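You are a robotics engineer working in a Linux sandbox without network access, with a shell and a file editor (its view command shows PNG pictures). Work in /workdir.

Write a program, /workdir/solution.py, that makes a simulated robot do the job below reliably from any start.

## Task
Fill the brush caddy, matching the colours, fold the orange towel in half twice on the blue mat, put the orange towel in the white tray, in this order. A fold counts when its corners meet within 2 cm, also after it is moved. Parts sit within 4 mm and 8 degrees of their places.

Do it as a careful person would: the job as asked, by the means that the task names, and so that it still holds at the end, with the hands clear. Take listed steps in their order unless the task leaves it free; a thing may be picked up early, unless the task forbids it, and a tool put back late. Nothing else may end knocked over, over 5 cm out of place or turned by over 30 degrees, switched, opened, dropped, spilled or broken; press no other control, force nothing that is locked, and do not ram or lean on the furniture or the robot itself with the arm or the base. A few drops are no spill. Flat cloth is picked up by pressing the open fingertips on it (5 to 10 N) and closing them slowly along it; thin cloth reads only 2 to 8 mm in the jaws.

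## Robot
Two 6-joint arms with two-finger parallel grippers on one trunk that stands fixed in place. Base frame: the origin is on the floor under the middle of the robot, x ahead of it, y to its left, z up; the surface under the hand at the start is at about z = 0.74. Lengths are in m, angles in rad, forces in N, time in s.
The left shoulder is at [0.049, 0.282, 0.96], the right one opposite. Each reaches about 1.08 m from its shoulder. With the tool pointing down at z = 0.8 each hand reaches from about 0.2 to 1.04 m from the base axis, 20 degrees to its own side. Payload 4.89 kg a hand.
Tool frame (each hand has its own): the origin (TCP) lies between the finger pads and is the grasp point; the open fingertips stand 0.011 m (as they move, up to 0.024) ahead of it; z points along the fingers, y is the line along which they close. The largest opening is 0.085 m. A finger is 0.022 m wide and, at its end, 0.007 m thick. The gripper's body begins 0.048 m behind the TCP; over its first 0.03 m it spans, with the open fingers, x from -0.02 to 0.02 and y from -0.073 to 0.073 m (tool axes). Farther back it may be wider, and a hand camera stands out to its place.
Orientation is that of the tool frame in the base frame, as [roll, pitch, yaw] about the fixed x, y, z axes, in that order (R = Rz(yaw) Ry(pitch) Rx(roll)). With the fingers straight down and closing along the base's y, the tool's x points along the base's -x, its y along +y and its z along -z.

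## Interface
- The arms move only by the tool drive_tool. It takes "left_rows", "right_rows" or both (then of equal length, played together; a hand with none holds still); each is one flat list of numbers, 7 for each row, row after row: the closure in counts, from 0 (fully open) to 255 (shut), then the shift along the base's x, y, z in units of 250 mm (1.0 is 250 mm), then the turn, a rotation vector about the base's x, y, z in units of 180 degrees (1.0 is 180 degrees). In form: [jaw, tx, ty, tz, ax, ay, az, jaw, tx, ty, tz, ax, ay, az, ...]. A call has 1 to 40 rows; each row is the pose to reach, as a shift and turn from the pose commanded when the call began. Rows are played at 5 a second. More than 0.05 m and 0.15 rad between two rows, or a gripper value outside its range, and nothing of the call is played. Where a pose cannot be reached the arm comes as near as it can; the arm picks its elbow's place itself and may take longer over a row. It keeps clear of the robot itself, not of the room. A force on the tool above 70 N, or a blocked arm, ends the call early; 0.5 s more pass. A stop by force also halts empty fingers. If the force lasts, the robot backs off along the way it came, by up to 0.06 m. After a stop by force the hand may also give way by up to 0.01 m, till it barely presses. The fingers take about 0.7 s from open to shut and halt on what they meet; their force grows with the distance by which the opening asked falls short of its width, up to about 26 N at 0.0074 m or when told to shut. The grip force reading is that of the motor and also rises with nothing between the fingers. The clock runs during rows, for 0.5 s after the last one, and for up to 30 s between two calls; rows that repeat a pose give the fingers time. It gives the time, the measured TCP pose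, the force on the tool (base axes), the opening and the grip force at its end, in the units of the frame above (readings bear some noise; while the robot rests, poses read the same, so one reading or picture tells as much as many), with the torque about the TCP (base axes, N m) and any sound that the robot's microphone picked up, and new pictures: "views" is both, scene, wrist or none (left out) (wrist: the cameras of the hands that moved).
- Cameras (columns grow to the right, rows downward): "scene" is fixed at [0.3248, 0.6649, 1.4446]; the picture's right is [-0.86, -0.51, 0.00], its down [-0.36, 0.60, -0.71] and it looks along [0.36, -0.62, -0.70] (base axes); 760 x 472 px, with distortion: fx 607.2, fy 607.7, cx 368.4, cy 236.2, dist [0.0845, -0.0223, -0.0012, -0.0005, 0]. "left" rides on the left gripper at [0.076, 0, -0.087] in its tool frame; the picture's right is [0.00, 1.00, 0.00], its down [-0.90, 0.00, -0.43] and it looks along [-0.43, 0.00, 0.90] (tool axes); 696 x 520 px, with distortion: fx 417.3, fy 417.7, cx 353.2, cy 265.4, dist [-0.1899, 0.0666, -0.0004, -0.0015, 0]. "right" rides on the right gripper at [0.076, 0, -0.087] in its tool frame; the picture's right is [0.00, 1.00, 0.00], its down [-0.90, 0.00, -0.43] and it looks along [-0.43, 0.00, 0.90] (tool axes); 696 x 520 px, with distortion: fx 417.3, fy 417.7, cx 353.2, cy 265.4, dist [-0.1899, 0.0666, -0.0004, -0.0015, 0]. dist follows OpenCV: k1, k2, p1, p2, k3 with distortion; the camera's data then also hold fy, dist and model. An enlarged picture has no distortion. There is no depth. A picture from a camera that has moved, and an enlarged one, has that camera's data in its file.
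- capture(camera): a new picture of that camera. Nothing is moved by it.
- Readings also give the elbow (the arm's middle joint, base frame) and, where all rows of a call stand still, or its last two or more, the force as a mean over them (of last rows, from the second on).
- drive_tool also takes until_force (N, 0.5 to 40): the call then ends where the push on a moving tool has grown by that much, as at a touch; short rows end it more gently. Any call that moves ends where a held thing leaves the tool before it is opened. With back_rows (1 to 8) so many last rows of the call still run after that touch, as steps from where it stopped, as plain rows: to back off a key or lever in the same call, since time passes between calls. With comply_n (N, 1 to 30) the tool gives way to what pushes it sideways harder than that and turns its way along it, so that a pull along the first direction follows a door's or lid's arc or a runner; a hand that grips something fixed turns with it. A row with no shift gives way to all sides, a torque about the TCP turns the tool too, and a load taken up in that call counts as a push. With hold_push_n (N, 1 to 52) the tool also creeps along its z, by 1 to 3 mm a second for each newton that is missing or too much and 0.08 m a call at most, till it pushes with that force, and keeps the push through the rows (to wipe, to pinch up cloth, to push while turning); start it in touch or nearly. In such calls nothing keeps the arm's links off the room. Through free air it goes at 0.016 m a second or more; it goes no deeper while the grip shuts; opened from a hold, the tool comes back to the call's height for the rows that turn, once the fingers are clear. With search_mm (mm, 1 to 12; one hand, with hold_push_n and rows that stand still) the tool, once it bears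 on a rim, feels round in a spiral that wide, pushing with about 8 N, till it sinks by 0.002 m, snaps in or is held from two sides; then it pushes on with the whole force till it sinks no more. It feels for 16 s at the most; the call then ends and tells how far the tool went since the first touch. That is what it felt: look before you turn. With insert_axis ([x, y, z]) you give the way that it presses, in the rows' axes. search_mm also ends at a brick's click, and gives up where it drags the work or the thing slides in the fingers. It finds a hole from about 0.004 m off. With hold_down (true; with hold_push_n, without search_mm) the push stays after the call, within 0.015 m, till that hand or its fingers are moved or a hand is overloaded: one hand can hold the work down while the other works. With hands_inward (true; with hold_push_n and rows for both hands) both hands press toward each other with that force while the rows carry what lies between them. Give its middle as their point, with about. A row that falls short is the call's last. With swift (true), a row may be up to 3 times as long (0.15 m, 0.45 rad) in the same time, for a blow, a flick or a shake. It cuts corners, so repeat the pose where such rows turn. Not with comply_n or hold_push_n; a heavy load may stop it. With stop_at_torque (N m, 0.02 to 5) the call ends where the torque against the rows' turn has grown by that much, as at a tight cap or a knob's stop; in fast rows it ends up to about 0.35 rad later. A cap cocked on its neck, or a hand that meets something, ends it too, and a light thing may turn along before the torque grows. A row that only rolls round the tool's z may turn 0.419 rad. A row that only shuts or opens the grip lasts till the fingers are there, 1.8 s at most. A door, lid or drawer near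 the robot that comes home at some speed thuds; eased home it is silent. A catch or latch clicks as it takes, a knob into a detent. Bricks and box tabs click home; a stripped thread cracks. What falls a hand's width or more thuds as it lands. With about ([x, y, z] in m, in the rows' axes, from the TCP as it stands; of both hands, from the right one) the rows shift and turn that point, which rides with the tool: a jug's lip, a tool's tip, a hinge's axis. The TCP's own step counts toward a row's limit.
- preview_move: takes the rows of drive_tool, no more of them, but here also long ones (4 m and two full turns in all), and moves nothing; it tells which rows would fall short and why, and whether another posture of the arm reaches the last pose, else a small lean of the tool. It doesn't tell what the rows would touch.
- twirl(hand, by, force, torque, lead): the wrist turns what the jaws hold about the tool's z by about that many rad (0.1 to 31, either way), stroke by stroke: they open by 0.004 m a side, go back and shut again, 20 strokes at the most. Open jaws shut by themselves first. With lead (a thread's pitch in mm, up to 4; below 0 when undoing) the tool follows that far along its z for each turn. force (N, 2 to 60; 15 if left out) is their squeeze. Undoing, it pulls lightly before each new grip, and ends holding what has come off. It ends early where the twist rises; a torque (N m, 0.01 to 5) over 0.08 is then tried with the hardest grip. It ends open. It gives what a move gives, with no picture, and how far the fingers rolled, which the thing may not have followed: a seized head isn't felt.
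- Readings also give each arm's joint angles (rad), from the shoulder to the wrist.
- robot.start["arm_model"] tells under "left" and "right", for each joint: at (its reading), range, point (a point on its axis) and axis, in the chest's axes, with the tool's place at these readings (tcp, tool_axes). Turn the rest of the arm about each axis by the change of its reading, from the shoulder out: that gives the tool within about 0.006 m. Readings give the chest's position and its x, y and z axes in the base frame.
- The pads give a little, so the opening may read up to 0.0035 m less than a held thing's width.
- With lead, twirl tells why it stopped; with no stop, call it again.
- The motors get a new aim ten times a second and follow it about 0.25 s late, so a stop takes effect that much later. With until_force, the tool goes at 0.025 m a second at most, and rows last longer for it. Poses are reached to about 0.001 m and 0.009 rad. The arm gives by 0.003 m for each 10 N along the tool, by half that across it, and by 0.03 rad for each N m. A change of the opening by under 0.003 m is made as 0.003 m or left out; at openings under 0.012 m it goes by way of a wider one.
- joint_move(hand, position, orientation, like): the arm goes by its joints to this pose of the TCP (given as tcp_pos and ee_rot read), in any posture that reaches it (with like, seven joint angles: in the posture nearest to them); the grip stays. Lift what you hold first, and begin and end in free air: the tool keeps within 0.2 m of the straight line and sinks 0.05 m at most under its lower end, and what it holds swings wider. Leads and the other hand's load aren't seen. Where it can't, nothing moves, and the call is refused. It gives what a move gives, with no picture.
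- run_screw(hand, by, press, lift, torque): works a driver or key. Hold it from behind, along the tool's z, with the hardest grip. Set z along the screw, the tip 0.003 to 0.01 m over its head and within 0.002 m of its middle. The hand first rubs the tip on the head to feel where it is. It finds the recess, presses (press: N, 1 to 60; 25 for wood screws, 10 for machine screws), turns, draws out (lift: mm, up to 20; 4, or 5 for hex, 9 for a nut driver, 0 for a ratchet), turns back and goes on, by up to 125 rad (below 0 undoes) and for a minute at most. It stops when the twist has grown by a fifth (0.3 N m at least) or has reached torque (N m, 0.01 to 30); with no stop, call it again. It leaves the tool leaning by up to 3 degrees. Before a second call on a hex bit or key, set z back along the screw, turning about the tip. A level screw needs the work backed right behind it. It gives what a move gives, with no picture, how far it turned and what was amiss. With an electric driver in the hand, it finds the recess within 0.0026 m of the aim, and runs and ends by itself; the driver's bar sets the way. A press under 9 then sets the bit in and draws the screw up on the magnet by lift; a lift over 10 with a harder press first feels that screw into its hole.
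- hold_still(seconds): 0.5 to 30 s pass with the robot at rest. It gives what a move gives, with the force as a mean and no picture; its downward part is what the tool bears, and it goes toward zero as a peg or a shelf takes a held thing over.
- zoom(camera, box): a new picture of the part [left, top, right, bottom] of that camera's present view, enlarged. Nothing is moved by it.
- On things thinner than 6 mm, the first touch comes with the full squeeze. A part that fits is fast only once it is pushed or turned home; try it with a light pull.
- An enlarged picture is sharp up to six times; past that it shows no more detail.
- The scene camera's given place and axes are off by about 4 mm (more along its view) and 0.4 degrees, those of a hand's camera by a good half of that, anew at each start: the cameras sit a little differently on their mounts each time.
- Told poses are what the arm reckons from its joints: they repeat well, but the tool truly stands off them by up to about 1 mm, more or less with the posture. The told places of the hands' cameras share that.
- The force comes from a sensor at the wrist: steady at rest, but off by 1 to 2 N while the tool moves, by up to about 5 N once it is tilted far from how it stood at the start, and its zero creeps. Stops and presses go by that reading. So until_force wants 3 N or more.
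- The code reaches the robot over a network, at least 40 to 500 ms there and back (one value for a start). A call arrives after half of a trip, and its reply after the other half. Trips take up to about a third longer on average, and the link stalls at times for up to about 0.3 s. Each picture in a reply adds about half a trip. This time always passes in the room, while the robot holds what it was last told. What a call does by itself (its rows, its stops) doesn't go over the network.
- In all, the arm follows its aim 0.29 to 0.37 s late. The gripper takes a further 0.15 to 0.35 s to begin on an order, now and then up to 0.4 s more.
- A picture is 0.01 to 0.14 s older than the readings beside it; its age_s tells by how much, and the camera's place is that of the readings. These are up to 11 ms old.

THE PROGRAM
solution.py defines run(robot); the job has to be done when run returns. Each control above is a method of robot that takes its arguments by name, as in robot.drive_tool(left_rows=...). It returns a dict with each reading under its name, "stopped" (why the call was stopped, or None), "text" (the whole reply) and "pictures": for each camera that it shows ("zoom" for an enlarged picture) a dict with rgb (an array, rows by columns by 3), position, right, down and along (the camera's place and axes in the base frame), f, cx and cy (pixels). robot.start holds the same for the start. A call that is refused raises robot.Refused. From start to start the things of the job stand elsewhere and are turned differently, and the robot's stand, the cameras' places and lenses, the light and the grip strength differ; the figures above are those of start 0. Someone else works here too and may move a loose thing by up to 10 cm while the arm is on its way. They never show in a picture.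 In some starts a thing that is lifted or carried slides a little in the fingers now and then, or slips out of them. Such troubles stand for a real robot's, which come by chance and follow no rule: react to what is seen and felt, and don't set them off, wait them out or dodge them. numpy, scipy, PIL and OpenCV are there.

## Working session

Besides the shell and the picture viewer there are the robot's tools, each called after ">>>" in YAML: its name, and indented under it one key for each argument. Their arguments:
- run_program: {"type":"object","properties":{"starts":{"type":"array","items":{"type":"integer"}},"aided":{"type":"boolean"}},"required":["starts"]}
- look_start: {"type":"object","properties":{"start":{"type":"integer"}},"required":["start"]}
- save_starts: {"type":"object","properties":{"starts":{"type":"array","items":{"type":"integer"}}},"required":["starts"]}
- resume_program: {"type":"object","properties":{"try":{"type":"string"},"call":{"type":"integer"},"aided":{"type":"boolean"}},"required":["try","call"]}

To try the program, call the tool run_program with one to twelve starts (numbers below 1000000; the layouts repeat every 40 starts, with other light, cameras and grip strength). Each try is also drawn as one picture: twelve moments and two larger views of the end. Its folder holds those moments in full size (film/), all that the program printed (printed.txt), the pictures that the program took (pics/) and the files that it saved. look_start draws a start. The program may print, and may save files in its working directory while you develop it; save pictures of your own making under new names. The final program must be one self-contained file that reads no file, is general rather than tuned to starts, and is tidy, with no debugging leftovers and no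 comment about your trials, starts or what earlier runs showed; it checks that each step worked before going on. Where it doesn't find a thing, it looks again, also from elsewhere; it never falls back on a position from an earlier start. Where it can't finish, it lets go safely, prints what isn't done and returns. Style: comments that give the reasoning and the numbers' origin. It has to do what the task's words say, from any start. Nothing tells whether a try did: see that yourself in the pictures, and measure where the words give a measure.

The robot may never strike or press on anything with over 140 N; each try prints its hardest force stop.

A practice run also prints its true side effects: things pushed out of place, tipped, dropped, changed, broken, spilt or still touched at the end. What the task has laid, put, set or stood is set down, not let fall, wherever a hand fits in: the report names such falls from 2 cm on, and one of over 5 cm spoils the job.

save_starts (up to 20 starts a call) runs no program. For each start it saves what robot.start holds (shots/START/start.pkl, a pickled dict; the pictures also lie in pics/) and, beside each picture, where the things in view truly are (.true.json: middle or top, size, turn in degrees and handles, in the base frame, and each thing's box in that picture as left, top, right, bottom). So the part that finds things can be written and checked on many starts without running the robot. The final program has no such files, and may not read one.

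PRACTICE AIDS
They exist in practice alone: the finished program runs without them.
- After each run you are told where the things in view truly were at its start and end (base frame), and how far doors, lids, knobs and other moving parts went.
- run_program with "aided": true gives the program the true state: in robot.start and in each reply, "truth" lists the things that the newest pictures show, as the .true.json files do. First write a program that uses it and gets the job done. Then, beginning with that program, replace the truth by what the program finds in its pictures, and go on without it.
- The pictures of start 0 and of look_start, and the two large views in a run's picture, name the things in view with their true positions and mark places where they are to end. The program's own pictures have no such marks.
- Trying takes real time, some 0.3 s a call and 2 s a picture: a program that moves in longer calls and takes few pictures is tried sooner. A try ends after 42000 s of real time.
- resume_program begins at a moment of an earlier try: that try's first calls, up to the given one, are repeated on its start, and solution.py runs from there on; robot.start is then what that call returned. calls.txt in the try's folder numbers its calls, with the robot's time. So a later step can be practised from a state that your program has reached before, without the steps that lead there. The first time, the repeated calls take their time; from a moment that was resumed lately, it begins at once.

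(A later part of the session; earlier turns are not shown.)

```bash
cd /workdir && cat src/a_base.py src/b_rig.py src/g_run.py
```

```text
"""Fill the brush caddy, fold the orange towel twice on the mat, put it in the tray.

Everything is found with the two wrist cameras. Lengths are in m, angles in rad,
places in the base frame.
"""
import itertools

import cv2
import numpy as np
from scipy import ndimage, optimize
from scipy.spatial.transform import Rotation

HANDS = ("left", "right")
SIGN = {"left": 1, "right": -1}     # of y on each hand's side
TABLE = 0.74        # height of the table; mat and table are flush
OPEN = 0.085        # largest opening of the jaws
UP = np.array([0.0, 0.0, 1.0])


class Failed(Exception):
    """A step did not work; the text says what was seen or felt."""


# ---------------------------------------------------------------- geometry

def unit(v):
    v = np.asarray(v, float)
    return v / np.maximum(np.linalg.norm(v, axis=-1, keepdims=True), 1e-9)


def heading(angle):
    return np.stack([np.cos(angle), np.sin(angle)], -1)


def bearing(v):
    return float(np.arctan2(v[1], v[0]))


def left_of(v):
    v = np.asarray(v, float)
    return np.stack([-v[..., 1], v[..., 0]], -1)


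def turned(v, angle):
    return np.cos(angle) * v + np.sin(angle) * left_of(v)


def wrap(angle, about=0.0):
    """The same angle, within half a turn of `about`."""
    return (angle - about + np.pi) % (2 * np.pi) - np.pi + about


def at_height(xy, z):
    xy = np.asarray(xy, float)[..., :2]
    z = np.asarray(z, float)
    shape = np.broadcast_shapes(xy.shape[:-1], z.shape)
    return np.concatenate([np.broadcast_to(xy, shape + (2,)),
                           np.broadcast_to(z, shape)[..., None]], -1)


def distance(a, b):
    """Distance as seen from above."""
    return np.linalg.norm(np.asarray(a)[..., :2] - np.asarray(b)[..., :2], axis=-1)


def ramp(x, zero, one):
    """A soft threshold: 0 at `zero`, 1 at `one`."""
    return np.clip((x - zero) / (one - zero), 0, 1)


def tip_ahead(opening):
    """How far the fingertips stand ahead of the TCP (felt on the table at these openings)."""
    return float(np.interp(opening, [0, 0.025, 0.045, 0.065, OPEN],
                           [0.0245, 0.024, 0.0221, 0.018, 0.0113]))


class Pose:
    """A TCP place with the fingers down, turned by `yaw`, then leant.

    At yaw 0 the jaws close along y and the camera is on the robot's side. The fingers point
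    toward the level vector `lean`, whose length is the angle. With `ahead`, `pos` is the
    place of the point that far along the fingers instead of the TCP's.
    """

    def __init__(self, pos, yaw=0.0, lean=(0.0, 0.0), ahead=0.0):
        self.yaw = float(yaw)
        self.lean = np.array(lean, float)
        turn = Rotation.from_rotvec([self.lean[1], -self.lean[0], 0])
        turn = turn * Rotation.from_rotvec(UP * yaw)
        self.rot = turn.as_matrix() @ np.diag([-1.0, 1.0, -1.0])
        self.pos = np.array(pos, float) - ahead * self.rot[:, 2]

    @staticmethod
    def of(pos, rot, near_yaw):
        fingers = rot[:, 2]
        lean = unit(fingers[:2]) * np.arccos(np.clip(-fingers[2], -1, 1))
        across = Rotation.from_rotvec([-lean[1], lean[0], 0]).apply(rot[:, 1])
        return Pose(pos, wrap(bearing(across) - np.pi / 2, near_yaw), lean)

    def point(self, ahead):
        return self.pos + ahead * self.rot[:, 2]

    def shifted(self, by):
        return Pose(self.pos + by, self.yaw, self.lean)

    def toward(self, other, part):
        return Pose(self.pos + part * (other.pos - self.pos),
                    self.yaw + part * (other.yaw - self.yaw),
                    self.lean + part * (other.lean - self.lean))


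def climb(score, start, steps, rounds=4):
    """Hill climbing on a grid that is halved `rounds` times. Gives the best place and score."""
    best, steps = np.array(start, float), np.array(steps, float)
    top = score(best)
    for _ in range(rounds):
        for _ in range(12):
            trials = [best + sign * step for step in np.diag(steps) for sign in (-1, 1)]
            values = [score(trial) for trial in trials]
            if max(values) <= top:
                break
            best, top = trials[int(np.argmax(values))], max(values)
        steps = steps / 2
    return best, top


# ---------------------------------------------------------------- pictures

# Hue (degrees), its tolerance and the least saturation of each colour after white balance,
# measured on the things themselves under many lights.
COLOURS = {
    "red": (2, 11, 0.28), "yellow": (46, 7, 0.46), "green": (130, 26, 0.18),
    "teal": (185, 15, 0.2), "purple": (274, 26, 0.2),
    "wood": (34, 8, 0.25), "blue": (213, 12, 0.35), "orange": (20, 16, 0.5),
}


def white_balance(rgb):
    """The camera's colour cast, taken from the grey table that fills most of a first picture."""
    pixels = rgb[::4, ::4].reshape(-1, 3).astype(float) + 1
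    cast = np.ones(3)
    for greyness in (0.3, 0.15, 0.08):
        even = pixels / cast
        grey = (even.min(1) > (1 - greyness) * even.max(1)) & (even.max(1) > 50)
        if grey.sum() > 200:
            cast = np.median(pixels[grey] / pixels[grey].mean(1, keepdims=True), 0)
    return cast


def finger_boxes(opening):
    """Boxes (tool axes: low corner, high corner) round the finger on the tool's +y side."""
    half, tip = opening / 2, tip_ahead(opening)
    return [((-0.011, half, tip - 0.04), (0.011, half + 0.008, tip)),
            ((-0.011, half, tip - 0.05), (0.011, half + 0.015, tip - 0.018)),
            ((-0.018, max(half - 0.012, 0), tip - 0.075), (0.018, half + 0.03, tip - 0.043))]


class View:
    """One picture of a wrist camera, with the means to look up places of the room in it."""

    def __init__(self, picture, tool, opening, cast, shift):
        self.tool = tool
        self.origin = np.array(picture["position"]) + tool.rot @ shift
        self.axes = np.array([picture["right"], picture["down"], picture["along"]])
        self.focal = np.array([picture["f"], picture["fy"]])
        self.centre = np.array([picture["cx"], picture["cy"]])
        self.dist = np.array(picture["dist"], float)
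        self.rgb = (picture["rgb"] / cast).astype(np.float32)
        soft = cv2.GaussianBlur(self.rgb, (0, 0), 0.8)
        self.hue, self.sat, self.val = cv2.split(cv2.cvtColor(soft, cv2.COLOR_RGB2HSV))
        # In logarithms an edge is as strong in a shadow as in the light; the 8 tames the grain.
        self.log = np.log(soft + 8)
        self.free = np.ones(self.hue.shape, np.float32)
        for (low, high), side in itertools.product(finger_boxes(opening), (1, -1)):
            corners = np.array(list(itertools.product(*zip(low, high)))) * [1, side, 1]
            self.hide(tool.pos + corners @ tool.rot.T, 6)

    def hide(self, points, rim=0):
        """Leave out what lies in or behind the hull of these points, and `rim` pixels more."""
        pixels = self.project(points)
        hull = cv2.convexHull(pixels.round().astype(np.int32))
        if np.abs(pixels).max() < 5000:
            cv2.fillConvexPoly(self.free, hull, 0)
            cv2.polylines(self.free, [hull], True, 0, 2 * rim + 1)

    def project(self, points):
        seen = (np.asarray(points, float) - self.origin) @ self.axes.T
        flat = seen[..., :2] / np.maximum(seen[..., 2:], 1e-3)
        x, y = flat[..., 0], flat[..., 1]
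        r2 = np.minimum(x * x + y * y, 2.0)     # the lens formula holds only inside the picture
        k1, k2, p1, p2, k3 = self.dist
        radial = 1 + r2 * (k1 + r2 * (k2 + r2 * k3))
        skew = np.stack([2 * p1 * x * y + p2 * (r2 + 2 * x * x),
                         2 * p2 * x * y + p1 * (r2 + 2 * y * y)], -1)
        bent = flat * radial[..., None] + skew * (r2 < 2.0)[..., None]
        return np.clip(bent * self.focal + self.centre, -1e4, 1e4)

    def sample(self, image, points):
        """The values of `image` where these places of the room appear; 0 outside the picture."""
        pixels = self.project(points)
        rows, cols = pixels[..., 1].ravel(), pixels[..., 0].ravel()
        layers = image.reshape(image.shape[:2] + (-1,))
        values = [ndimage.map_coordinates(layers[..., k], [rows, cols], order=1)
                  for k in range(layers.shape[2])]
        return np.stack(values, -1).reshape(pixels.shape[:-1] + image.shape[2:])

    def colour(self, name):
        """For each pixel, from 0 to 1, how well it has this colour."""
        if name in ("black", "dark"):
            grey = self.val[(self.sat < 0.15) & (self.free > 0)]
            share = self.val / (np.percentile(grey, 70) if grey.size > 500 else np.median(self.val))
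            has = ramp(share, 0.5, 0.25) * ramp(self.sat, 0.45, 0.3)
            return (has if name == "black" else ramp(share, 0.35, 0.2)).astype(np.float32)
        hue, tolerance, least = COLOURS[name]
        off = np.abs((self.hue - hue + 180) % 360 - 180)
        return ramp(off, 1.25 * tolerance, 0.75 * tolerance) * ramp(self.sat, 0.7 * least, least)

    def edge(self, points, normals):
        """Strength of the colour step across an outline, at each of its points (0 to 1)."""
        pixel = np.linalg.norm(points - self.origin, axis=-1, keepdims=True) / self.focal[0]
        sides = np.stack([points + normals * pixel, points - normals * pixel])
        outer, inner = self.sample(self.log, sides)
        step = np.linalg.norm(outer - inner, axis=-1)
        return step / (step + 0.4) * self.sample(self.free, sides).min(0)


class Grid:
    """A square of the table as seen from above; rows run along x, columns along y."""

    def __init__(self, centre, half, step):
        self.step = step
        ticks = np.arange(-round(half / step), round(half / step) + 1) * step
        self.xy = np.stack(np.meshgrid(ticks, ticks, indexing="ij"), -1) + centre[:2]

    def best(self, score):
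        index = np.unravel_index(np.argmax(score), score.shape)
        return self.xy[index], float(score[index])

    def match(self, image, template):
        """The mean of image times template, with the template's middle on each cell."""
        kernel = (template / np.abs(template).sum()).astype(np.float32)
        return cv2.filter2D(image.astype(np.float32), -1, kernel, borderType=cv2.BORDER_CONSTANT)


def camera_shift(view):
    """How far (tool axes) the camera truly stands off its told place, and how sure that is.

    The told place is off by up to 4 mm, more than a hole's play. The open fingers are always
    in view, dark against the table, so their outline is slid to where the picture has it.
    """
    # Corners of a pad's outline, fitted to many pictures, and each side's outward direction.
    front, back, tip, inner, outer = 0.0086, -0.0108, 0.0118, 0.0426, 0.0507
    sides = np.array([((front, inner, tip), (front, outer, tip), (1, 0, 1)),
                      ((front, inner, tip), (back, inner, tip), (0, -1, 1)),
                      ((back, inner, tip), (back, inner, tip - 0.036), (-1, -1, 0)),
                      ((front, outer, tip), (front, outer, tip - 0.012), (1, 1, 0))])
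    sides = np.concatenate([sides, sides * [1, -1, 1]]) @ view.tool.rot.T
    part = np.linspace(0.15, 0.85, 8)[:, None, None]
    points = view.tool.pos + sides[:, 0] + part * (sides[:, 1] - sides[:, 0])
    rays = unit(points - view.origin)
    normals = unit(sides[:, 2] - rays * np.sum(sides[:, 2] * rays, -1, keepdims=True))
    brightness = view.log.mean(2)

    def score(shift, width):
        moved = points - view.tool.rot @ shift
        both = np.stack([moved + width * normals, moved - width * normals])
        outside, inside = view.sample(brightness, both)
        return np.clip(outside - inside, 0, 1.2).mean()

    coarse = itertools.product(np.arange(-0.006, 0.0061, 0.0015), repeat=3)
    shift = max(coarse, key=lambda trial: score(trial, 0.001))
    shift, _ = climb(lambda trial: score(trial, 0.0007), shift, [0.0007] * 3, 2)
    return climb(lambda trial: score(trial, 0.0003), shift, [0.0004] * 3, 4)


# ---------------------------------------------------------------- the robot

WRIST = 0.242       # from the TCP back to the wrist's middle, by the arm model


class Rig:
    """The two arms: moves along poses, reads the hands and takes calibrated pictures."""

    def __init__(self, robot):
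        self.robot = robot
        self.reading = robot.start
        # The x that a raised wrist must not pass, and the y that no wrist may pass to the right.
        self.far_limit, self.right_limit = np.inf, -np.inf
        self.asked, self.axis, self.cast, self.shift, self.sure = {}, {}, {}, {}, {}
        for hand in HANDS:
            self.asked[hand] = self.opening(hand) if self.opening(hand) > 0.012 else 0.0
            first_joint = robot.start["arm_model"][hand]["point"][0]
            self.axis[hand] = np.add(robot.start["chest position"], first_joint)
            self.cast[hand] = white_balance(robot.start["pictures"][hand]["rgb"])
            self.shift[hand], self.sure[hand] = np.zeros(3), 0.0

    def pose(self, hand):
        rot = Rotation.from_euler("xyz", self.reading[hand + "_ee_rot"]).as_matrix()
        joints = self.reading[hand + "_joint angles"]
        # The last joint less the first is about the yaw with its whole turns; the arms are mirrored.
        return Pose.of(self.reading[hand + "_tcp_pos"], rot, SIGN[hand] * (joints[6] - joints[0]))

    def opening(self, hand):
        return self.reading[hand + "_grip_width"]

    def force(self, hand):
        return np.array(self.reading[hand + "_contact_force"])

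    def outward(self, hand, xy):
        return unit(np.asarray(xy)[:2] - self.axis[hand][:2])

    def spare_reach(self, hand, pose):
        """How much farther the arm could stretch at this pose. Lengths are the arm model's."""
        wrist = pose.point(-WRIST)
        out = self.outward(hand, wrist)
        pitch = np.arctan2(pose.rot[:2, 2] @ out, -pose.rot[2, 2])
        level = np.sqrt(max(distance(wrist, self.axis[hand]) ** 2 - 0.127 ** 2, 0))
        rise = wrist[2] - self.axis[hand][2]
        return 0.817 - np.hypot(level - 0.1 * np.cos(pitch), rise - 0.1 * np.sin(pitch))

    def spare_fold(self, hand, pose):
        """How much nearer the wrist could come before the arm meets its own shoulder."""
        wrist = pose.point(-WRIST)
        return distance(wrist, self.axis[hand]) - np.interp(wrist[2], [1.0, 1.3], [0.27, 0.21])

    def fits(self, hand, pose):
        wrist = pose.point(-WRIST)
        return (self.spare_reach(hand, pose) > 0.012 and self.spare_fold(hand, pose) > 0.008
                and (wrist[0] < self.far_limit or wrist[2] < 1.2))

    def reaching(self, hand, pos, yaw=0.0, lean=(0.0, 0.0), ahead=0.0):
        """This pose, leant as far as the arm needs to get there and to keep within its limits."""
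        most = np.arcsin(np.clip((pos[1] - self.right_limit) / (WRIST + ahead), -0.7, 1))
        lean = np.minimum(lean, [np.inf, most])
        far_off = distance(Pose(pos, yaw, lean, ahead).point(-WRIST), self.axis[hand]) > 0.4
        outward = self.outward(hand, pos) * (1 if far_off else -1)
        for more in np.arange(0, 1.0, 0.025):
            pose = Pose(pos, yaw, lean + more * outward, ahead)
            if self.fits(hand, pose):
                break
        return pose

    def view(self, hand):
        """The picture of the last reply if it has one of this hand, else a new one."""
        picture = (self.reading.get("pictures") or {}).get(hand)
        if picture is None:
            picture = self.robot.capture(camera=hand)["pictures"][hand]
        state = picture, self.pose(hand), self.opening(hand), self.cast[hand]
        if self.opening(hand) > OPEN - 0.0005 and self.sure[hand] < 0.8:
            shift, sure = camera_shift(View(*state, np.zeros(3)))
            if sure > max(self.sure[hand], 0.5):
                self.shift[hand], self.sure[hand] = shift, sure
        return View(*state, self.shift[hand])

    def rows(self, paths, speed, turn, least=1):
        """Cut the legs into rows, each a pose and an opening for every hand, kept in step."""
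        now = {hand: (self.pose(hand), self.asked[hand]) for hand in paths}
        rows = []
        for leg in zip(*paths.values()):
            goal, count = {}, least
            for hand, (pose, opening) in zip(paths, leg):
                old, asked = now[hand]
                pose = pose or old
                goal[hand] = (pose, asked if opening is None else opening)
                angle = np.hypot(pose.yaw - old.yaw, np.linalg.norm(pose.lean - old.lean))
                seconds = max(np.linalg.norm(pose.pos - old.pos) / speed, angle / turn)
                count = max(count, int(np.ceil(5 * seconds - 1e-6)))
            for part in np.arange(1, count + 1) / count:
                rows.append({hand: (now[hand][0].toward(goal[hand][0], part),
                                    now[hand][1] + part * (goal[hand][1] - now[hand][1]))
                             for hand in paths})
            now = goal
        return rows

    def can(self, paths):
        """Would the arms get along these paths, clear of the body and of each other?"""
        rows = self.rows(paths, speed=2.5, turn=5.0)
        try:
            reply = self.robot.preview_move(**{hand + "_rows": [
                number for row in rows for number in self.row(self.pose(hand), *row[hand])]
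                for hand in paths})
        except self.robot.Refused:
            return False
        return "fall short" not in reply["text"]

    def move(self, paths, speed=0.24, turn=0.7, least=1, rest=0, roughly=False, **options):
        """Take each hand through its list of (pose, opening); None keeps either as it is.

        A leg takes `least` rows or more, and `rest` rows end the path. The top speeds are just
        under the 0.05 m and 0.15 rad that a row may have. A move by feel gives whether it was
        stopped; any other has to arrive, unless `roughly` will do.
        """
        rows = self.rows(paths, speed, turn, least)
        rows += rows[-1:] * rest
        base = {hand: self.pose(hand) for hand in paths}
        by_feel = "until_force" in options or "hold_push_n" in options
        while rows:
            # A call has 40 rows at most; its turns stay under half a turn to be unambiguous.
            call = list(itertools.takewhile(
                lambda row: all(abs(row[hand][0].yaw - base[hand].yaw) < 2.5 for hand in paths),
                rows[:40]))
            rows = rows[len(call):]
            arguments = {key: value for key, value in options.items()
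                         if key != "views" or not rows}
            for hand in paths:
                arguments[hand + "_rows"] = [
                    number for row in call for number in self.row(base[hand], *row[hand])]
                base[hand], self.asked[hand] = call[-1][hand]
            self.reading = self.robot.drive_tool(**arguments)
            short = max(np.linalg.norm(self.pose(hand).pos - base[hand].pos) for hand in paths)
            if self.reading["stopped"] or (short > 0.012 and not by_feel):
                if by_feel or roughly:
                    return True
                raise Failed(self.reading["stopped"] or "a hand didn't get where it was sent")
        return False

    @staticmethod
    def row(base, pose, opening):
        jaw = round(255 * (1 - min(opening, OPEN) / OPEN))
        turn = Rotation.from_matrix(pose.rot @ base.rot.T).as_rotvec()
        return [jaw, *map(float, (pose.pos - base.pos) / 0.25), *map(float, turn / np.pi)]

    def go(self, hand, *poses, opening=None, **options):
        """One hand through these poses; the opening changes on the first leg."""
        return self.move({hand: [(pose, opening) for pose in poses or [None]]}, **options)

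    def look(self, hand, *poses, opening=None):
        """Go there, come to rest so that picture and pose agree, and take a picture."""
        self.go(hand, *poses, opening=opening, rest=1, roughly=True, views="wrist")
        return self.view(hand)




# ---------------------------------------------------------------- the whole job

def look_for_mat(rig):
    """The mat's middle. Everything else is looked for from there."""
    mat, _ = find_mat([rig.view(hand) for hand in HANDS], np.array([0.62, -0.2]), 0.35)
    for off in ((-0.12, -0.22), (-0.15, -0.1), (-0.05, -0.2), (-0.2, -0.2)):
        view = rig.look("right", rig.reaching("right", at_height(mat + off, 1.1), 0.0, (-0.1, -0.1)),
                        opening=OPEN)
        before = mat
        mat, score = find_mat([view], mat, 0.15)
        if score > 0.3 and distance(mat, before) < 0.1:
            return mat
    raise Failed("the blue mat is not in sight")


def run(robot):
    rig = Rig(robot)
    to_do = ["fill the caddy", "fold the towel twice and put it in the tray"]
    try:
        mat = look_for_mat(rig)
        # A shelf hangs over the table 25 cm beyond the mat's middle and a wall stands 50 cm to
        # its right. The wrist and forearm reach up to 9 and 15 cm beyond the wrist's middle.
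        rig.far_limit, rig.right_limit = mat[0] + 0.16, mat[1] - 0.3
        filling = CaddyJob(rig, mat)
        filling.run()
        del to_do[0]
        TowelJob(rig, mat, filling.caddy).run()
    except Failed as trouble:
        print(f"Gave up: {trouble}. Not done: {'; '.join(to_do)}.")
    else:
        print("Done: the caddy is filled and the folded towel lies in the tray.")
```

```bash
cd /workdir && sed -n 243,262p src/f_towel.py; cat src/e_towelvision.py; cat dev/hooks.py dev/tail3.py dev/x3.py dev/ed.py
```

```text
        def stroke(hand, out, rise=0.003):
            tips = at_height(self.tips(hand)[:2] - out * inward[hand], TABLE + plies * PLY + rise)
            return self.rig.reaching(hand, tips, self.rig.pose(hand).yaw, ahead=tip_ahead(opening))

        for hand in inward:
            for out in np.arange(0.07, 0, -0.01):
                if self.clearance(stroke(hand, out), opening) > 0.008:
                    break
            paths[hand] = [(pose, opening) for pose in (
                stroke(hand, min(out, opening / 2)), stroke(hand, out), stroke(hand, out, 0.05))]
        self.rig.move(paths, speed=0.06, roughly=True)
        self.rise(*inward)

    def press_on(self, xy, opening, force):
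        """Set the right hand's open fingertips on the towel here. Gives their height."""
        def tips(z):
            return self.rig.reaching("right", at_height(xy, z), 0.0, ahead=tip_ahead(opening))

        self.rig.go("right", tips(TABLE + 0.13), tips(TABLE + 0.07), opening=opening, rest=1)
# ---------------------------------------------------------------- seeing the towel and the tray

SIDE = 0.31     # of the square towel, measured lying flat
PLY = 0.006     # one layer of it lies this high


class Outline:
    """The towel's rim as seen from above at height z: points 1 mm apart, anticlockwise."""

    def __init__(self, view, centre, z=TABLE + 0.005, half=0.3):
        self.view, self.z = view, z
        grid = Grid(centre, half, 0.001)
        places = at_height(grid.xy, z)
        # Red over blue, in logarithms, is about 1.2 on the towel, 0 on grey and -0.8 on the mat.
        warm = view.sample((view.log[..., 0] - view.log[..., 2]) * view.free, places)
        mask = cv2.morphologyEx(np.uint8(warm > 0.45), cv2.MORPH_OPEN, np.ones((3, 3)))
        rims = cv2.findContours(mask, cv2.RETR_EXTERNAL, cv2.CHAIN_APPROX_NONE)[0]
        rim = max(rims, key=cv2.contourArea, default=None)
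        if rim is None or cv2.contourArea(rim) * grid.step ** 2 < 0.002:
            raise Failed("the towel is not in sight")
        self.area = cv2.contourArea(rim) * grid.step ** 2
        xy = ndimage.gaussian_filter1d(grid.xy[rim[:, 0, 1], rim[:, 0, 0]], 1, 0, mode="wrap")
        if np.sum(left_of(xy) * np.roll(xy, -1, 0)) < 0:
            xy = xy[::-1]
        way = np.cumsum(distance(xy, np.roll(xy, 1, 0)))
        self.xy = np.stack([np.interp(np.arange(way[0], way[-1], 0.001), way, part)
                            for part in xy.T], -1)
        # Where a finger or the picture's border cuts it, the rim is not the towel's own.
        around = self.xy[:, None] + 0.004 * heading(np.arange(6) * np.pi / 3)
        self.seen = view.sample(view.free, at_height(around, z)).min(1) > 0.5
        self.seen &= np.abs(self.xy - centre[:2]).max(1) < half - 0.003
        self.middle = (self.xy.min(0) + self.xy.max(0)) / 2

    def extent(self, start, way):
        """How far it is from a place on the towel to the rim in this direction."""
        ahead, aside = (self.xy - start) @ way, (self.xy - start) @ left_of(way)
        there = self.seen & (ahead > 0) & (np.abs(aside) < 0.015)
        if there.sum() < 10:
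            raise Failed("the towel's rim doesn't show where it should")
        return np.median(ahead[there])

    def corners(self):
        """The places where the rim turns by about a right angle."""
        def on(steps):
            return np.roll(self.xy, -steps, 0)

        back, forth = unit(on(-15) - on(-4)), unit(on(15) - on(4))
        angle = np.arctan2(np.sum(left_of(forth) * back, 1), np.sum(forth * back, 1))
        sharp = np.sum((on(-8) + on(8) - 2 * self.xy) * unit(back + forth), 1)
        sharp *= np.abs(angle - np.pi / 2) < 0.6
        peaks = (sharp == ndimage.maximum_filter1d(sharp, 21, mode="wrap")) & (sharp > 0.004)
        whole = ndimage.minimum_filter1d(self.seen, 25, mode="wrap")
        return [Corner(self, index) for index in np.nonzero(peaks & whole)[0]]


class Corner:
    """A corner of an outline. Its legs lead along the rim: clockwise, then anticlockwise."""

    def __init__(self, outline, index):
        points, self.legs, self.lengths = [], [], []
        for way in (-1, 1):
            rim = outline.xy.take(index + way * np.arange(4, 80), 0, mode="wrap")
            count = 12
            for _ in range(3):      # a line through the rim, as far as the rim keeps to it
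                middle = rim[:min(count, 36)].mean(0)
                leg = unit(rim[min(count, 36) // 2:min(count, 36)].mean(0) - middle)
                off = np.abs((rim - middle) @ left_of(leg)) > 0.002
                count = max(np.argmax(np.append(off, True)), 8)
            points.append(middle)
            self.legs.append(leg)
            self.lengths.append(0.001 * (count + 4))
        back, forth = self.legs
        square = max(left_of(forth) @ back, 0.3)
        self.xy = points[0] + back * ((points[1] - points[0]) @ left_of(forth)) / square
        # A crease may look like a corner too. A true one is square and has a hem along both legs.
        self.hem = min(hem_step(outline, self.xy, leg, way * left_of(leg), length)
                       for leg, way, length in zip(self.legs, (-1, 1), self.lengths))
        self.score = (ramp(abs(back @ forth), 0.5, 0.25) * ramp(self.hem, 0.01, 0.12)
                      * ramp(max(self.lengths), 0.024, 0.036))


def hem_step(outline, corner, leg, inward, length):
    """How plainly a hem runs along this leg: about 0.2 if one does, 0.03 at most if not.

    The hem is darker and redder than the cloth and ends sharply some 6 mm in, whereas the
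    shading of a fold fades gradually.
    """
    places = (corner + np.linspace(0.011, np.clip(length - 0.003, 0.014, 0.03), 8)[:, None, None] * leg
              + 0.001 * np.arange(14)[:, None] * inward)
    tone = outline.view.sample(outline.view.log, at_height(places, outline.z)).mean(0) @ [-1, 2, 0]
    return max(tone[mm + 2] - tone[mm - 2] - abs(tone[mm + 6] - tone[mm + 2])
               - max(tone[mm - 2] - tone[mm - 4], 0) for mm in range(4, 8))


def corner_near(outline, xy, within):
    """The likeliest corner within this distance of where one is expected."""
    near = [corner for corner in outline.corners() if distance(corner.xy, xy) < within]
    if not near:
        raise Failed("a corner of the towel is not where it should be")
    return max(near, key=lambda corner: corner.score - 0.5 * distance(corner.xy, xy) / within)


class Sheet:
    """The rectangle round an outline. `away` and `right` lead along its sides."""

    def __init__(self, outline):
        centre, size, angle = cv2.minAreaRect(np.float32(1000 * outline.xy))
        self.centre = np.array(centre) / 1000
        self.away = heading(wrap(4 * np.radians(angle)) / 4)
        self.right = -left_of(self.away)
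        self.depth, self.width = (np.ptp(outline.xy @ side) for side in (self.away, self.right))
        self.fill = outline.area / (self.depth * self.width)

    def place(self, from_near, from_left):
        return (self.centre + (from_near - self.depth / 2) * self.away
                + (from_left - self.width / 2) * self.right)


# The tray, measured in pictures from above: a square with a thin white rim.
TRAY_HALF = 0.1155      # to the middle of the rim
TRAY_RIM = TABLE + 0.03
TRAY_FLOOR = TABLE + 0.004


class Tray:
    """Where the tray stands."""

    def __init__(self, xy, yaw):
        self.xy, self.yaw = np.array(xy), float(yaw)

    def gap(self, xy):
        """How far outside the rim these places lie (below 0: inside)."""
        along = heading(self.yaw)
        return np.maximum(abs((xy - self.xy) @ along), abs((xy - self.xy) @ left_of(along))) - TRAY_HALF

    def rim_score(self, view):
        """How much of the rim shows as a line that is brighter than both its sides (0 to 1)."""
        out = heading(self.yaw + np.arange(4) * np.pi / 2)[:, None]
        rim = self.xy + TRAY_HALF * (out + np.linspace(-0.85, 0.85, 30)[:, None] * left_of(out))
        points = at_height([rim, rim + 0.005 * out, rim - 0.005 * out], TRAY_RIM)
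        on, outside, inside = view.sample(view.log, points).mean(-1)
        shown = view.sample(view.free * (view.sat < 0.3), points).min(0)
        return (ramp(on - np.maximum(outside, inside), 0, 0.15) * shown).sum() / max(shown.sum(), 50)


def find_tray(view, near, reach):
    """The tray within `reach` of `near` and how well its rim fits, from 0 to 1."""
    grid = Grid(near, reach + TRAY_HALF, 0.0015)
    places = at_height(grid.xy, TRAY_RIM)
    bright = view.sample(view.log.mean(2), places)
    shown = ndimage.minimum_filter(view.sample(view.free * (view.sat < 0.3), places), 7)
    ridge = np.max([bright - np.maximum(np.roll(bright, 3, axis), np.roll(bright, -3, axis))
                    for axis in (0, 1)], 0)
    trials, cells = [], Grid(np.zeros(2), 1.3 * TRAY_HALF, grid.step).xy
    for yaw in np.radians(np.arange(-30, 31, 2)):
        template = 1.0 * (np.abs(Tray((0, 0), yaw).gap(cells)) < 0.0025)
        xy, score = grid.best(grid.match(ramp(ridge, 0, 0.15) * shown, template))
        trials.append((score, *xy, yaw))
    place, score = climb(lambda place: Tray(place[:2], place[2]).rim_score(view),
                         max(trials)[1:], [0.002, 0.002, 0.02], 3)
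    return Tray(place[:2], place[2]), score


import pickle, traceback
np.set_printoptions(precision=3, suppress=True, linewidth=200)
LOG=[]; MOVES=[]
def _wrap():
    ov=Rig.view; om=Rig.move
    def tag(): return '/'.join(f.name for f in traceback.extract_stack()[-6:-2] if f.name not in ('run','_run_code','<module>','look','go','together','<dictcomp>','<listcomp>'))
    def view(s,h):
        v=ov(s,h); r=s.reading
        if h in (r.get('pictures') or {}):
            LOG.append((tag(),h,{k:(x if k!='pictures' else {h:x[h]}) for k,x in r.items() if k!='text'},s.cast[h],s.shift[h]))
        return v
    def move(s,paths,*a,**k):
        out=om(s,paths,*a,**k)
        MOVES.append((tag(),{h:p[-1][0] and p[-1][0].pos for h,p in paths.items()},{k:x for k,x in s.reading.items() if k not in('pictures',)}))
        return out
    Rig.view=view; Rig.move=move
_wrap()
def truth_of(rig,name,r=None):
    tr=(r or rig.reading).get('truth') or []
    for t in (tr['things'] if isinstance(tr,dict) else tr):
        if t['name']==name.replace('brush','dauber brush') or t['name']==name: return t
def save():
    pickle.dump(LOG,open('log.pkl','wb')); pickle.dump(MOVES,open('moves.pkl','wb'))
def towel_job(robot):
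    rig=Rig(robot); r=robot.capture(camera='scene')
    c=truth_of(rig,'brush caddy',r); mat=np.array(truth_of(rig,'blue mat',r)['top'][:2])
    return TowelJob(rig,mat,Caddy(c['centre'][:2],np.radians(c['yaw'])))
def own(rig): return np.array(truth_of(rig,'orange towel')['own_corners'])
def resumed(robot,folds):
    st=dict(robot.start)
    st['arm_model']={h:{'point':[[.06,SIGN[h]*.42,0]]} for h in HANDS}
    st['pictures']={h:robot.capture(camera=h)['pictures'][h] for h in HANDS}
    robot.start=st
    job=towel_job(robot); job.folds=folds; job.rig.far_limit=job.mat[0]+.16; job.rig.right_limit=job.mat[1]-.3
    job.middle=np.array(truth_of(job.rig,'orange towel',robot.capture(camera='right'))['centre'][:2])
    return job
def describe(job):
    t=truth_of(job.rig,'orange towel')
    if not t: return 'unseen'
    oc=np.array(t['own_corners'])[:,:2]
    if job.folds==1: return 'f1 %s %s'%(((oc[1]-oc[0])*1000).round(),((oc[2]-oc[3])*1000).round()) if distance(oc[0],oc[1])<.1 else 'f1 %s %s'%(((oc[1]-oc[2])*1000).round(),((oc[0]-oc[3])*1000).round())
    if job.folds==2: return 'f2 %s max %.0f'%(((oc-oc.mean(0))*1000).round().astype(int).tolist(),1000*distance(oc[:,None],oc[None]).max())
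    return 'open %s'%t['lies_open']
def report(job):
    o=job.survey(); h=Sheet(o)
    print('t%.0f %s | %.0fx%.0f %.2f'%(job.rig.reading['time_s'],describe(job),h.depth*1000,h.width*1000,h.fill)); return h
_sv=TowelJob.survey; N=[0]
def sv(s):
    o=_sv(s); h=Sheet(o); N[0]+=1
    print('t%.0f %s | %.0fx%.0f %.2f'%(s.rig.reading['time_s'],describe(s),h.depth*1000,h.width*1000,h.fill))
    if N[0]>LIMIT: raise KeyboardInterrupt
    return o
TowelJob.survey=sv
def nm(s,c):
    oc=own(s.rig); return '%d%s'%(distance(oc,c.xy).argmin(),'' if distance(oc,c.xy).min()<.012 else '?')
_sp=TowelJob.spread
def sp(s,cs,first,aside):
    print('spread',[nm(s,c) for c in cs.values()],first,end=' '); return _sp(s,cs,first,aside)
TowelJob.spread=sp
_mr=TowelJob.make_room
def mr(s,o,p):
    m=o.middle; r=_mr(s,o,p)
    if not r: print('slide',(s.middle-m).round(2),end=' ')
    return r
TowelJob.make_room=mr
_ho=TowelJob.hang_out
def ho(s,o,c=None):
    print('hang',c and nm(s,c),end=' '); return _ho(s,o,c)
TowelJob.hang_out=ho
LIMIT=9
def run(robot):
    job=towel_job(robot); rig=job.rig; rig.far_limit=job.mat[0]+.16; rig.right_limit=job.mat[1]-.3
    try: job.run(); print('DONE')
    except Failed as e: print('FAILED',e)
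    except KeyboardInterrupt: print('limit')
    finally: save()
def cycle(self,sheet,w=.07,inside=-.005,l0=.15,l1=.45,push=10,slide=.025,mode='corner',n=10):
    rig, hand = self.rig, "right"
    R,A=sheet.right,sheet.away
    xy,d,L={'ends':(sheet.place(.03,sheet.width),-R,.19),'corner':(sheet.place(0.003,sheet.width-.003),unit(A-R),.21),'near':(sheet.place(0,sheet.width-.03),A,.19)}[mode]
    yaw=wrap(2*(bearing(d)+np.pi/2)+.3)/2-.15
    def at(along,z,lean,op): return Pose(at_height(xy+along*d,z),yaw,lean*d,tip_ahead(op))
    a=inside+w/2; z0=TABLE+w/2*np.sin(l0)+.007*np.sin(l0)
    rig.go(hand,at(a,.85,l0,w),at(a,z0+.02,l0,w),opening=w,rest=1)
    rig.go(hand,at(a,z0+.001,l0,w),speed=.02,until_force=6)
    rig.go(hand,least=3,hold_push_n=push)
    z=rig.pose(hand).point(tip_ahead(w))[2]; 
    rig.go(hand,at(a+slide,z,l1,0),opening=0.,least=n,rest=2,hold_push_n=push)
    def loc():
        oc=own(rig); p=rig.pose(hand); return '%.4f'%rig.opening(hand),*(((oc-p.point(SHUT_TIP))@p.rot*1000).round().astype(int).tolist())
    z2=self.tips(hand)[2]; held=self.tips(hand)[:2]; free=L-(held-xy)@d
    def over(along,z,lean=.3,t=0): return self.held_at(hand,held+along*d,TABLE+z,yaw+t,lean*turned(d,t))
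    rig.go(hand,over(.015,.07),over(.07,free+.06),speed=.1)
    rig.go(hand,over(.07,free+.06,t=-1.57),rest=3); rig.go(hand,over(.7*free,free+.06),rest=1,views='wrist'); rig.view(hand); print(' z %.1f %.1f hang'%((z-z0)*1e3,(z2-TABLE)*1e3),*loc())
    rig.go(hand,over(.7*free,free+.015),over(.35*free,.7*free),over(.1*free,.35*free),over(0,.02),speed=.08)
    rig.go(hand, rig.pose(hand).shifted(at_height(-0.005 * d, 0.012)), opening=0.04, least=3, rest=1)
    rig.go(hand, rig.pose(hand).shifted(at_height(-0.01 * d, 0.04)),speed=.08)
    self.rise(hand)
def run(robot):
    t=robot.start['time_s']; V=sorted([(abs(t-a),k) for k,a in enumerate(TIMES)])[0][1]
    job=resumed(robot,2); print(VAR[V])
    try:
        for _ in range(3):
            h=report(job)
            if h.fill<.85: break
            cycle(job,h,**VAR[V])
        report(job)
    finally: save()
TIMES=[113.4,114.4,116.0]
VAR=[dict(),dict(w=.07,l0=.2,l1=.2,slide=.01),dict(mode='ends',w=.06,l0=.15,l1=.4,slide=.02)]
class F:
    def __init__(s,p): s.p=p; s.s=open(p).read()
    def rep(s,a,b):
        assert a in s.s,a
        s.s=s.s.replace(a,b)
    def between(s,a,b,new):
        i=s.s.index(a); j=s.s.index(b,i) if b else len(s.s); s.s=s.s[:i]+new+s.s[j:]
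    def __enter__(s): return s
    def __exit__(s,t,*a):
        if not t: open(s.p,'w').write(s.s)
```

```bash
cd /workdir && cat src/d_caddy.py
```

```text
# ---------------------------------------------------------------- filling the caddy

HOLE_FLOOR = TABLE + 0.008      # felt with a part
PAD = 0.012     # the middle of the pads' hold lies this far ahead of the TCP
# A foot carried this high clears a seated bottle, also after sliding 25 mm in the fingers.
CARRY = HOLE_FLOOR + 0.1 + 0.027
NEAR = CADDY_TOP + 0.04     # from here down a foot goes by feel
# A lying part is gripped with the tool pitched by this much toward its foot. A quarter turn
# later it stands, with the tool pitched about as much the other way.
LYING_PITCH = -0.85


def hand_points(opening):
    """Points all over the fingers, the gripper's body and the camera, in tool axes."""
    boxes = finger_boxes(opening) + [((-0.02, 0, -0.08), (0.02, 0.073, -0.048)),
                                     ((-0.04, 0, -0.2), (0.04, 0.04, -0.08)),
                                     ((0.05, 0, -0.11), (0.1, 0.03, -0.075))]
    points = np.concatenate([
        list(itertools.product(*(np.linspace(a, b, min(2 + int((b - a) / 0.006), 8))
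                                 for a, b in zip(low, high)))) for low, high in boxes])
    return np.concatenate([points, points * [1, -1, 1]])


class CaddyJob:
    """The left hand puts each part into the hole of its colour."""

    hand = "left"

    def __init__(self, rig, mat):
        self.rig, self.mat = rig, mat
        self.caddy = None
        self.loose = {}     # part -> foot and axis, for those on the table
        self.seated = set()
        self.tried = set()
        self.surveys = 0

    def run(self):
        for _ in range(12):
            try:
                self.survey()
                # Standing parts first, as they may be in the way of a fallen one; and the low
                # brushes before the bottles, so that the hand seldom works beside a bottle.
                for part in sorted(self.loose, key=lambda part: (
                        self.loose[part][1][2] < 0.5, part in self.tried, PARTS.index(part))):
                    self.put_in(part)
            except Failed as trouble:
                print(f"{trouble}; looking again")
                self.let_go()
            if len(self.seated) == len(PARTS):
                return
        raise Failed("not in the caddy: "
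                     + ", ".join(part.name for part in PARTS if part not in self.seated))

    # ------------------------------------------------------------ looking

    def above(self, xy, z, yaw=0.0, lean=(0.0, 0.0)):
        return self.rig.reaching(self.hand, at_height(xy, z), yaw, lean)

    def survey(self):
        """Find the caddy and the parts, left of the mat, from three places high up."""
        # Each new survey stands a little elsewhere, to see what was hidden from the last.
        middle = self.mat + [0, 0.33] + 0.06 * heading(2.4 * self.surveys) * min(self.surveys, 1)
        self.surveys += 1
        stands = [((-0.15, -0.2), 0.5, -0.1), ((-0.15, 0.22), -0.5, -0.1), ((0.04, 0), 0, -0.25)]
        views = [self.rig.look(self.hand, self.above(middle + off, 1.1, yaw, back * heading(yaw)),
                               opening=OPEN) for off, yaw, back in stands]
        self.inspect_caddy(max((find_caddy(view, middle, 0.33) for view in views),
                               key=lambda found: found[1])[0])
        self.loose = {}
        for part in self.tried - self.seated:       # it may have slipped into its hole
            if self.shows_in_hole(views, part):
                self.seated.add(part)
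        # The area searched begins at the table's near edge, just before the mat's.
        area = self.mat + [0.1, 0.3], 0.345
        # Black comes last: shadows and bristles are dark too, so all that is known is left out.
        for part in sorted(set(PARTS) - self.seated, key=lambda part: part.colour == "black"):
            if part.colour == "black":
                self.hide_known(views, block=True)
            found = [find_part(views, part, Grid(*area, 0.004), self.caddy)]
            if part in self.tried or (found[0][2] < 0.5 and self.surveys > 1):
                found.append(find_part(views, part, Grid(*area, 0.007), self.caddy, LEVEL_AXES))
            foot, axis, score = max(found, key=lambda trial: trial[2])
            if score > 0.25:
                self.loose[part] = foot, axis

    def inspect_caddy(self, rough):
        """Fit the caddy from close by and, the first time, read the colours of its rings."""
        colours = self.caddy and self.caddy.colours
        for yaw in (0.0, -0.8, 0.8):
            view = self.rig.look(self.hand, self.above(rough.xy, CARRY + 0.06, yaw))
            caddy, fit = fit_caddy(view, Caddy(rough.xy, rough.yaw, colours))
            if fit < 0.35:
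                caddy, _ = find_caddy(view, rough.xy, 0.12)
                caddy, fit = fit_caddy(view, Caddy(caddy.xy, caddy.yaw, colours))
            caddy.colours = colours or read_ring_colours(view, caddy)
            if fit >= 0.35 and caddy.colours:
                self.caddy = caddy
                return
        raise Failed("the caddy and its coloured rings were not seen")

    def seat(self, part):
        return at_height(self.caddy.hole(part.colour), HOLE_FLOOR)

    def shows_in_hole(self, views, part):
        # In the caddy the black handle mirrors the wood, so only its darkness tells. The limits
        # lie halfway between the scores of an empty hole and of a filled one.
        colour, least = ("dark", 0.4) if part.colour == "black" else (part.colour, 0.25)
        maps = [view.colour(colour) * view.free for view in views]
        return joint_score(views, maps, part, self.seat(part), lowest=CADDY_TOP - HOLE_FLOOR) > least

    def known(self, but=None):
        """Each part whose place is known, with its foot and axis."""
        places = {**self.loose, **{part: (self.seat(part), UP) for part in self.seated}}
        return [(part, *place) for part, place in places.items() if part is not but]

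    def hide_known(self, views, but=None, block=False):
        for view in views:
            if block:
                view.hide(self.caddy.hull(CADDY_TOP))
            for part, foot, axis in self.known(but):
                view.hide(part.hull(foot, axis), 1)

    def locate(self, part, yaw):
        """Find a loose part exactly, from two sides, ending over it at about this yaw."""
        foot, axis = self.loose[part]
        middle = foot + part.body / 2 * axis
        aside = -1.2 if yaw > bearing(self.rig.outward(self.hand, middle)) else 1.2
        views = [self.rig.look(self.hand, self.above(middle, CARRY + 0.025, turn),
                               opening=self.wide(part)) for turn in (yaw + aside, yaw)]
        grid = Grid(middle, 0.04, 0.0025)
        foot, axis, score = max((find_part(views, part, grid, self.caddy, axes)
                                 for axes in ([UP], LEVEL_AXES)), key=lambda trial: trial[2])
        if axis[2]:
            foot = fit_standing(views, part, foot)
        else:
            foot, axis = fit_lying(views, part, foot, axis)
        # Someone may have moved it between the two pictures, so the last must show it by itself.
        last, shown = part_score(views[-1], views[-1].colour(part.colour), part, foot, axis)
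        if score < 0.3 or (shown > 0.5 and last < 0.15):
            raise Failed(f"the {part.name} is not where it was seen before")
        self.loose[part] = foot, axis
        return foot, axis

    def follow_caddy(self, view):
        """Fit the caddy anew, as it may have been moved. Gives how far it was off."""
        caddy, fit = fit_caddy(view, self.caddy)
        if fit < 0.35:
            caddy, _ = find_caddy(view, self.caddy.xy, 0.12)
            caddy, fit = fit_caddy(view, Caddy(caddy.xy, caddy.yaw, self.caddy.colours))
        if fit < 0.35:
            raise Failed("the caddy is not where it was")
        off = distance(caddy.place(HOLES[:, :2]), self.caddy.place(HOLES[:, :2])).max()
        self.caddy = caddy
        return off

    # ------------------------------------------------------------ planning

    @staticmethod
    def wide(part):
        return 2 * part.radius + 0.02

    @staticmethod
    def holding(point, yaw, pitch):
        """The pads' hold at this point. The jaws' line is level, so a part that is taken upright
        is upright again wherever the tool has the same pitch about that line."""
        return Pose(point, yaw, pitch * heading(yaw), PAD)

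    def lifted(self, pose, z):
        """The same hold at height z, leaning more if the reach needs it."""
        return self.rig.reaching(self.hand, at_height(pose.point(PAD), z), pose.yaw, pose.lean, PAD)

    def room(self, pose, points, part):
        """The least gap between the hand, coming straight down to this pose, and other things."""
        points = pose.pos + points @ pose.rot.T
        gaps = [0.02, *self.caddy.gap(points[points[:, 2] < CADDY_TOP + 0.002, :2])]
        for other, foot, axis in self.known(but=part):
            if axis[2]:
                discs = [(foot, other.radius, foot[2] + other.body + 0.003),
                         (foot, TOP_RADIUS, foot[2] + other.height)]
            else:
                discs = [(foot + along * axis, other.radius, foot[2] + other.radius)
                         for along in np.linspace(0.005, other.height - 0.005, 5)]
            for centre, radius, top in discs:
                gaps.extend(distance(points[points[:, 2] < top + 0.002], centre) - radius - 0.001)
        return min(gaps)

    def within_reach(self, pose):
        """Can the hand be here and 7 cm higher, with its wrist well inside its range?"""
        outward = bearing(self.rig.outward(self.hand, pose.pos))
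        return (self.rig.spare_reach(self.hand, pose.shifted(0.07 * UP)) > 0.008
                and self.rig.spare_fold(self.hand, pose) > 0
                and abs(pose.yaw - outward) < 2.2)

    def best_hold(self, part, foot, pitch):
        """Of the holds on an upright part, the one with most room; and that room."""
        outward = bearing(self.rig.outward(self.hand, foot))
        points = hand_points(self.wide(part))
        trials = [(-1.0, -1.0, None)]
        for turn in np.arange(-1.6, 1.61, 0.1):
            pose = self.holding(foot + part.grip * UP, outward + turn, pitch)
            if self.within_reach(pose):
                room = self.room(pose, points, part)
                trials.append((room - 0.003 * abs(turn), room, pose))
        _, room, pose = max(trials, key=lambda trial: trial[0])
        return pose, room

    def plan(self, part):
        """How to hold a standing part: with the least pitch that reaches both it and its hole."""
        trials = []
        for pitch in sorted(0.05 * np.arange(-4, 11), key=abs):
            pose, room = self.best_hold(part, self.loose[part][0], pitch)
            room = min(room, self.best_hold(part, self.seat(part), pitch)[1], 0.004)
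            trials.append((room - 0.004 * abs(pitch), pose, pitch))
            if room == 0.004:
                break
        room, pose, pitch = max(trials, key=lambda trial: trial[0])
        if room < -0.008:
            raise Failed(f"the hand can't get at the {part.name} or its hole")
        return pose, pitch

    def righting(self, part, middle, yaw):
        """The two holds that stand up a part lying here toward `yaw`; None if there is no room."""
        taken = self.holding(at_height(middle, TABLE + part.radius + 0.004), yaw, LYING_PITCH)
        stood = self.holding(at_height(middle, TABLE + part.body / 2), yaw, LYING_PITCH + np.pi / 2)
        points = hand_points(self.wide(part))
        if all(self.within_reach(pose) and self.room(pose, points, part) > 0.012
               for pose in (taken, stood)):
            return taken, stood
        return None

    def free_spots(self, part, near):
        """Places on the table left of the mat that are well clear of all things, nearest first."""
        xy = Grid(self.mat + [0, 0.38], 0.18, 0.03).xy.reshape(-1, 2)
        clear = (self.caddy.gap(xy) > 0.07) & (distance(xy, self.rig.axis[self.hand]) < 0.75)
        for _, foot, _ in self.known(but=part):
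            clear &= distance(xy, foot) > 0.09
        return sorted(xy[clear], key=lambda spot: distance(spot, near))

    # ------------------------------------------------------------ moving

    def put_in(self, part):
        self.tried.add(part)
        foot, axis = self.loose[part]
        yaw = self.plan(part)[0].yaw if axis[2] else bearing(self.rig.outward(self.hand, foot))
        if not self.locate(part, yaw)[1][2]:
            self.stand_up(part)
            if not self.locate(part, self.plan(part)[0].yaw)[1][2]:
                raise Failed(f"the {part.name} fell over again")
        hold, pitch = self.plan(part)
        self.take(part, hold)
        try:
            self.insert(part, pitch)
        except Failed:
            if self.holds(part):
                self.put_aside(part, pitch)
            raise
        # It was felt to go down where the hole was seen; so it is in, if the caddy has stayed put.
        view = self.rig.look(self.hand, self.above(self.seat(part), CARRY + 0.04,
                                                   self.rig.pose(self.hand).yaw))
        view.hide(part.hull(self.seat(part)))
        self.hide_known([view])
        if self.follow_caddy(view) > 0.008:
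            raise Failed(f"the caddy has moved while the {part.name} was put in")
        self.seated.add(part)

    def holds(self, part):
        # The pads give by up to 3.5 mm, and a brush's collar is 2.5 mm wider than its handle.
        opening = self.rig.opening(self.hand)
        return not self.rig.asked[self.hand] and 0.018 < opening < 2 * part.radius + 0.006

    def check_held(self, part):
        if not self.holds(part):
            raise Failed(f"the {part.name} is not between the jaws")

    def take(self, part, hold, lift=CARRY):
        """Come down on the part by feel, grip it and lift its foot to `lift`."""
        rig, hand = self.rig, self.hand
        over = self.lifted(hold, CARRY + 0.01)
        rig.go(hand, over, hold.shifted(0.06 * UP), opening=self.wide(part), rest=1)
        if rig.go(hand, hold, speed=0.025, until_force=6):
            raise Failed(f"the fingers met something on the way down to the {part.name}")
        rig.go(hand, opening=0.0, rest=1)
        self.check_held(part)
        del self.loose[part]
        rig.go(hand, hold.shifted(0.06 * UP), self.lifted(hold, lift + part.grip), speed=0.15)
        self.check_held(part)

    def lower(self, hold, above=0.035, speed=0.02):
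        """Bring the hold down by feel till the part stands on something. Gives how far above
        `hold` that was; a part that has slid in the fingers stands early."""
        rig, hand = self.rig, self.hand
        rig.go(hand, hold.shifted(above * UP), speed=0.15, rest=1)
        rig.go(hand, hold.shifted(-0.006 * UP), speed=speed, until_force=5)
        return rig.pose(hand).pos[2] - hold.pos[2]

    def insert(self, part, pitch):
        rig, hand = self.rig, self.hand
        # Look from the carrying height, then from just over the hole, till the caddy stays put.
        height, depth = CARRY, CADDY_TOP - HOLE_FLOOR
        for _ in range(6):
            hold, _ = self.best_hold(part, self.seat(part), pitch)
            if hold is None:
                raise Failed(f"the hole for the {part.name} is out of reach")
            view = rig.look(hand, self.lifted(hold, height + part.grip))
            self.check_held(part)
            held = view.tool.point(PAD)
            view.hide(np.concatenate([part.hull(held - (part.grip + slid) * UP)
                                      for slid in (0, 0.02)]), 3)
            self.hide_known([view])
            if self.follow_caddy(view) > 0.008:
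                rig.go(hand, self.lifted(view.tool, CARRY + part.grip))
                height = CARRY
            elif height == CARRY:
                height = NEAR
            else:
                break
        else:
            raise Failed("the caddy keeps moving")
        hold = self.holding(self.seat(part) + part.grip * UP, hold.yaw, pitch)
        short = self.lower(hold, NEAR - HOLE_FLOOR - 0.005, speed=0.015)
        self.check_held(part)
        if short > depth - 0.006:       # on the rim: the hole has little over 1 mm of play
            rig.go(hand, least=2, hold_push_n=9, search_mm=5, insert_axis=[0, 0, -1])
            short = rig.pose(hand).pos[2] - hold.pos[2]
        if short > depth - 0.003:
            raise Failed(f"the {part.name} doesn't go into its hole")
        self.let_go()

    def put_aside(self, part, pitch):
        """Stand the held part on a free spot of the table."""
        here = self.rig.pose(self.hand)
        self.rig.go(self.hand, self.lifted(here, CARRY + part.grip), speed=0.15)
        for spot in self.free_spots(part, here.pos):
            hold, room = self.best_hold(part, at_height(spot, TABLE), pitch)
            if room > 0.01:
                self.rig.go(self.hand, self.lifted(hold, CARRY + part.grip))
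                self.lower(hold, above=0.06)
                return

    def stand_up(self, part):
        """Stand a fallen part on its foot, after laying it elsewhere if it has no room here."""
        rig, hand = self.rig, self.hand
        for _ in range(3):
            foot, axis = self.loose[part]
            middle = foot + part.body / 2 * axis
            outward = bearing(rig.outward(hand, middle))
            holds = self.righting(part, middle, wrap(bearing(axis), outward))
            if holds:
                break
            self.lay_elsewhere(part, middle, wrap(bearing(axis), outward), outward)
            if self.locate(part, rig.pose(hand).yaw)[1][2]:
                return
        else:
            raise Failed(f"there is no room to stand the {part.name} up")
        taken, stood = holds
        self.take(part, taken, lift=TABLE + 0.03)
        rig.go(hand, stood.shifted(0.05 * UP), turn=0.5)
        self.check_held(part)
        self.lower(stood, above=0.025, speed=0.012)
        self.loose[part] = at_height(middle, TABLE), UP
        self.let_go()

    def lay_elsewhere(self, part, middle, toward, outward):
        """Take a lying part from above and lay it crosswise on a free spot."""
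        rig, hand = self.rig, self.hand
        yaw = outward + wrap(2 * (toward - outward)) / 2     # either end may be ahead
        points = hand_points(self.wide(part))
        # With the fingertips 3 mm over the table the pads reach below the part's middle.
        middle = at_height(middle, TABLE + 0.016)
        holds = [self.holding(middle + along * at_height(heading(toward), 0), yaw, pitch)
                 for pitch in (0, 0.2, -0.2, 0.4, -0.4) for along in (0, 0.015, -0.015, 0.028)]
        hold = max(holds, key=lambda pose: min(self.room(pose, points, part), 0.005)
                   - (not self.within_reach(pose)))
        for spot, side in itertools.product(self.free_spots(part, middle), (1, -1)):
            ahead = bearing(rig.outward(hand, spot))
            turned = yaw + wrap(ahead + side * np.pi / 2 - toward)
            if abs(turned - ahead) < 1.7 and self.righting(part, spot, ahead + side * np.pi / 2):
                break
        else:
            raise Failed(f"there is no free spot for the {part.name}")
        self.take(part, hold)
        laid = self.holding(at_height(spot, hold.point(PAD)[2]), turned, hold.lean @ heading(yaw))
        rig.go(hand, self.lifted(laid, CARRY + part.grip))
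        self.check_held(part)
        self.lower(laid, above=0.025, speed=0.012)
        axis = at_height(heading(ahead + side * np.pi / 2), 0)
        self.loose[part] = at_height(spot, TABLE + part.radius) - part.body / 2 * axis, axis
        self.let_go()

    def let_go(self):
        """Open by a little and rise straight up, clear of all parts."""
        rig, hand = self.rig, self.hand
        if not rig.asked[hand]:
            rig.go(hand, opening=rig.opening(hand) + 0.016, rest=1)
        pose = rig.pose(hand)
        if pose.point(PAD)[2] < CARRY:
            rig.go(hand, pose.shifted(0.04 * UP), self.lifted(pose, CARRY + 0.02), speed=0.15)
```

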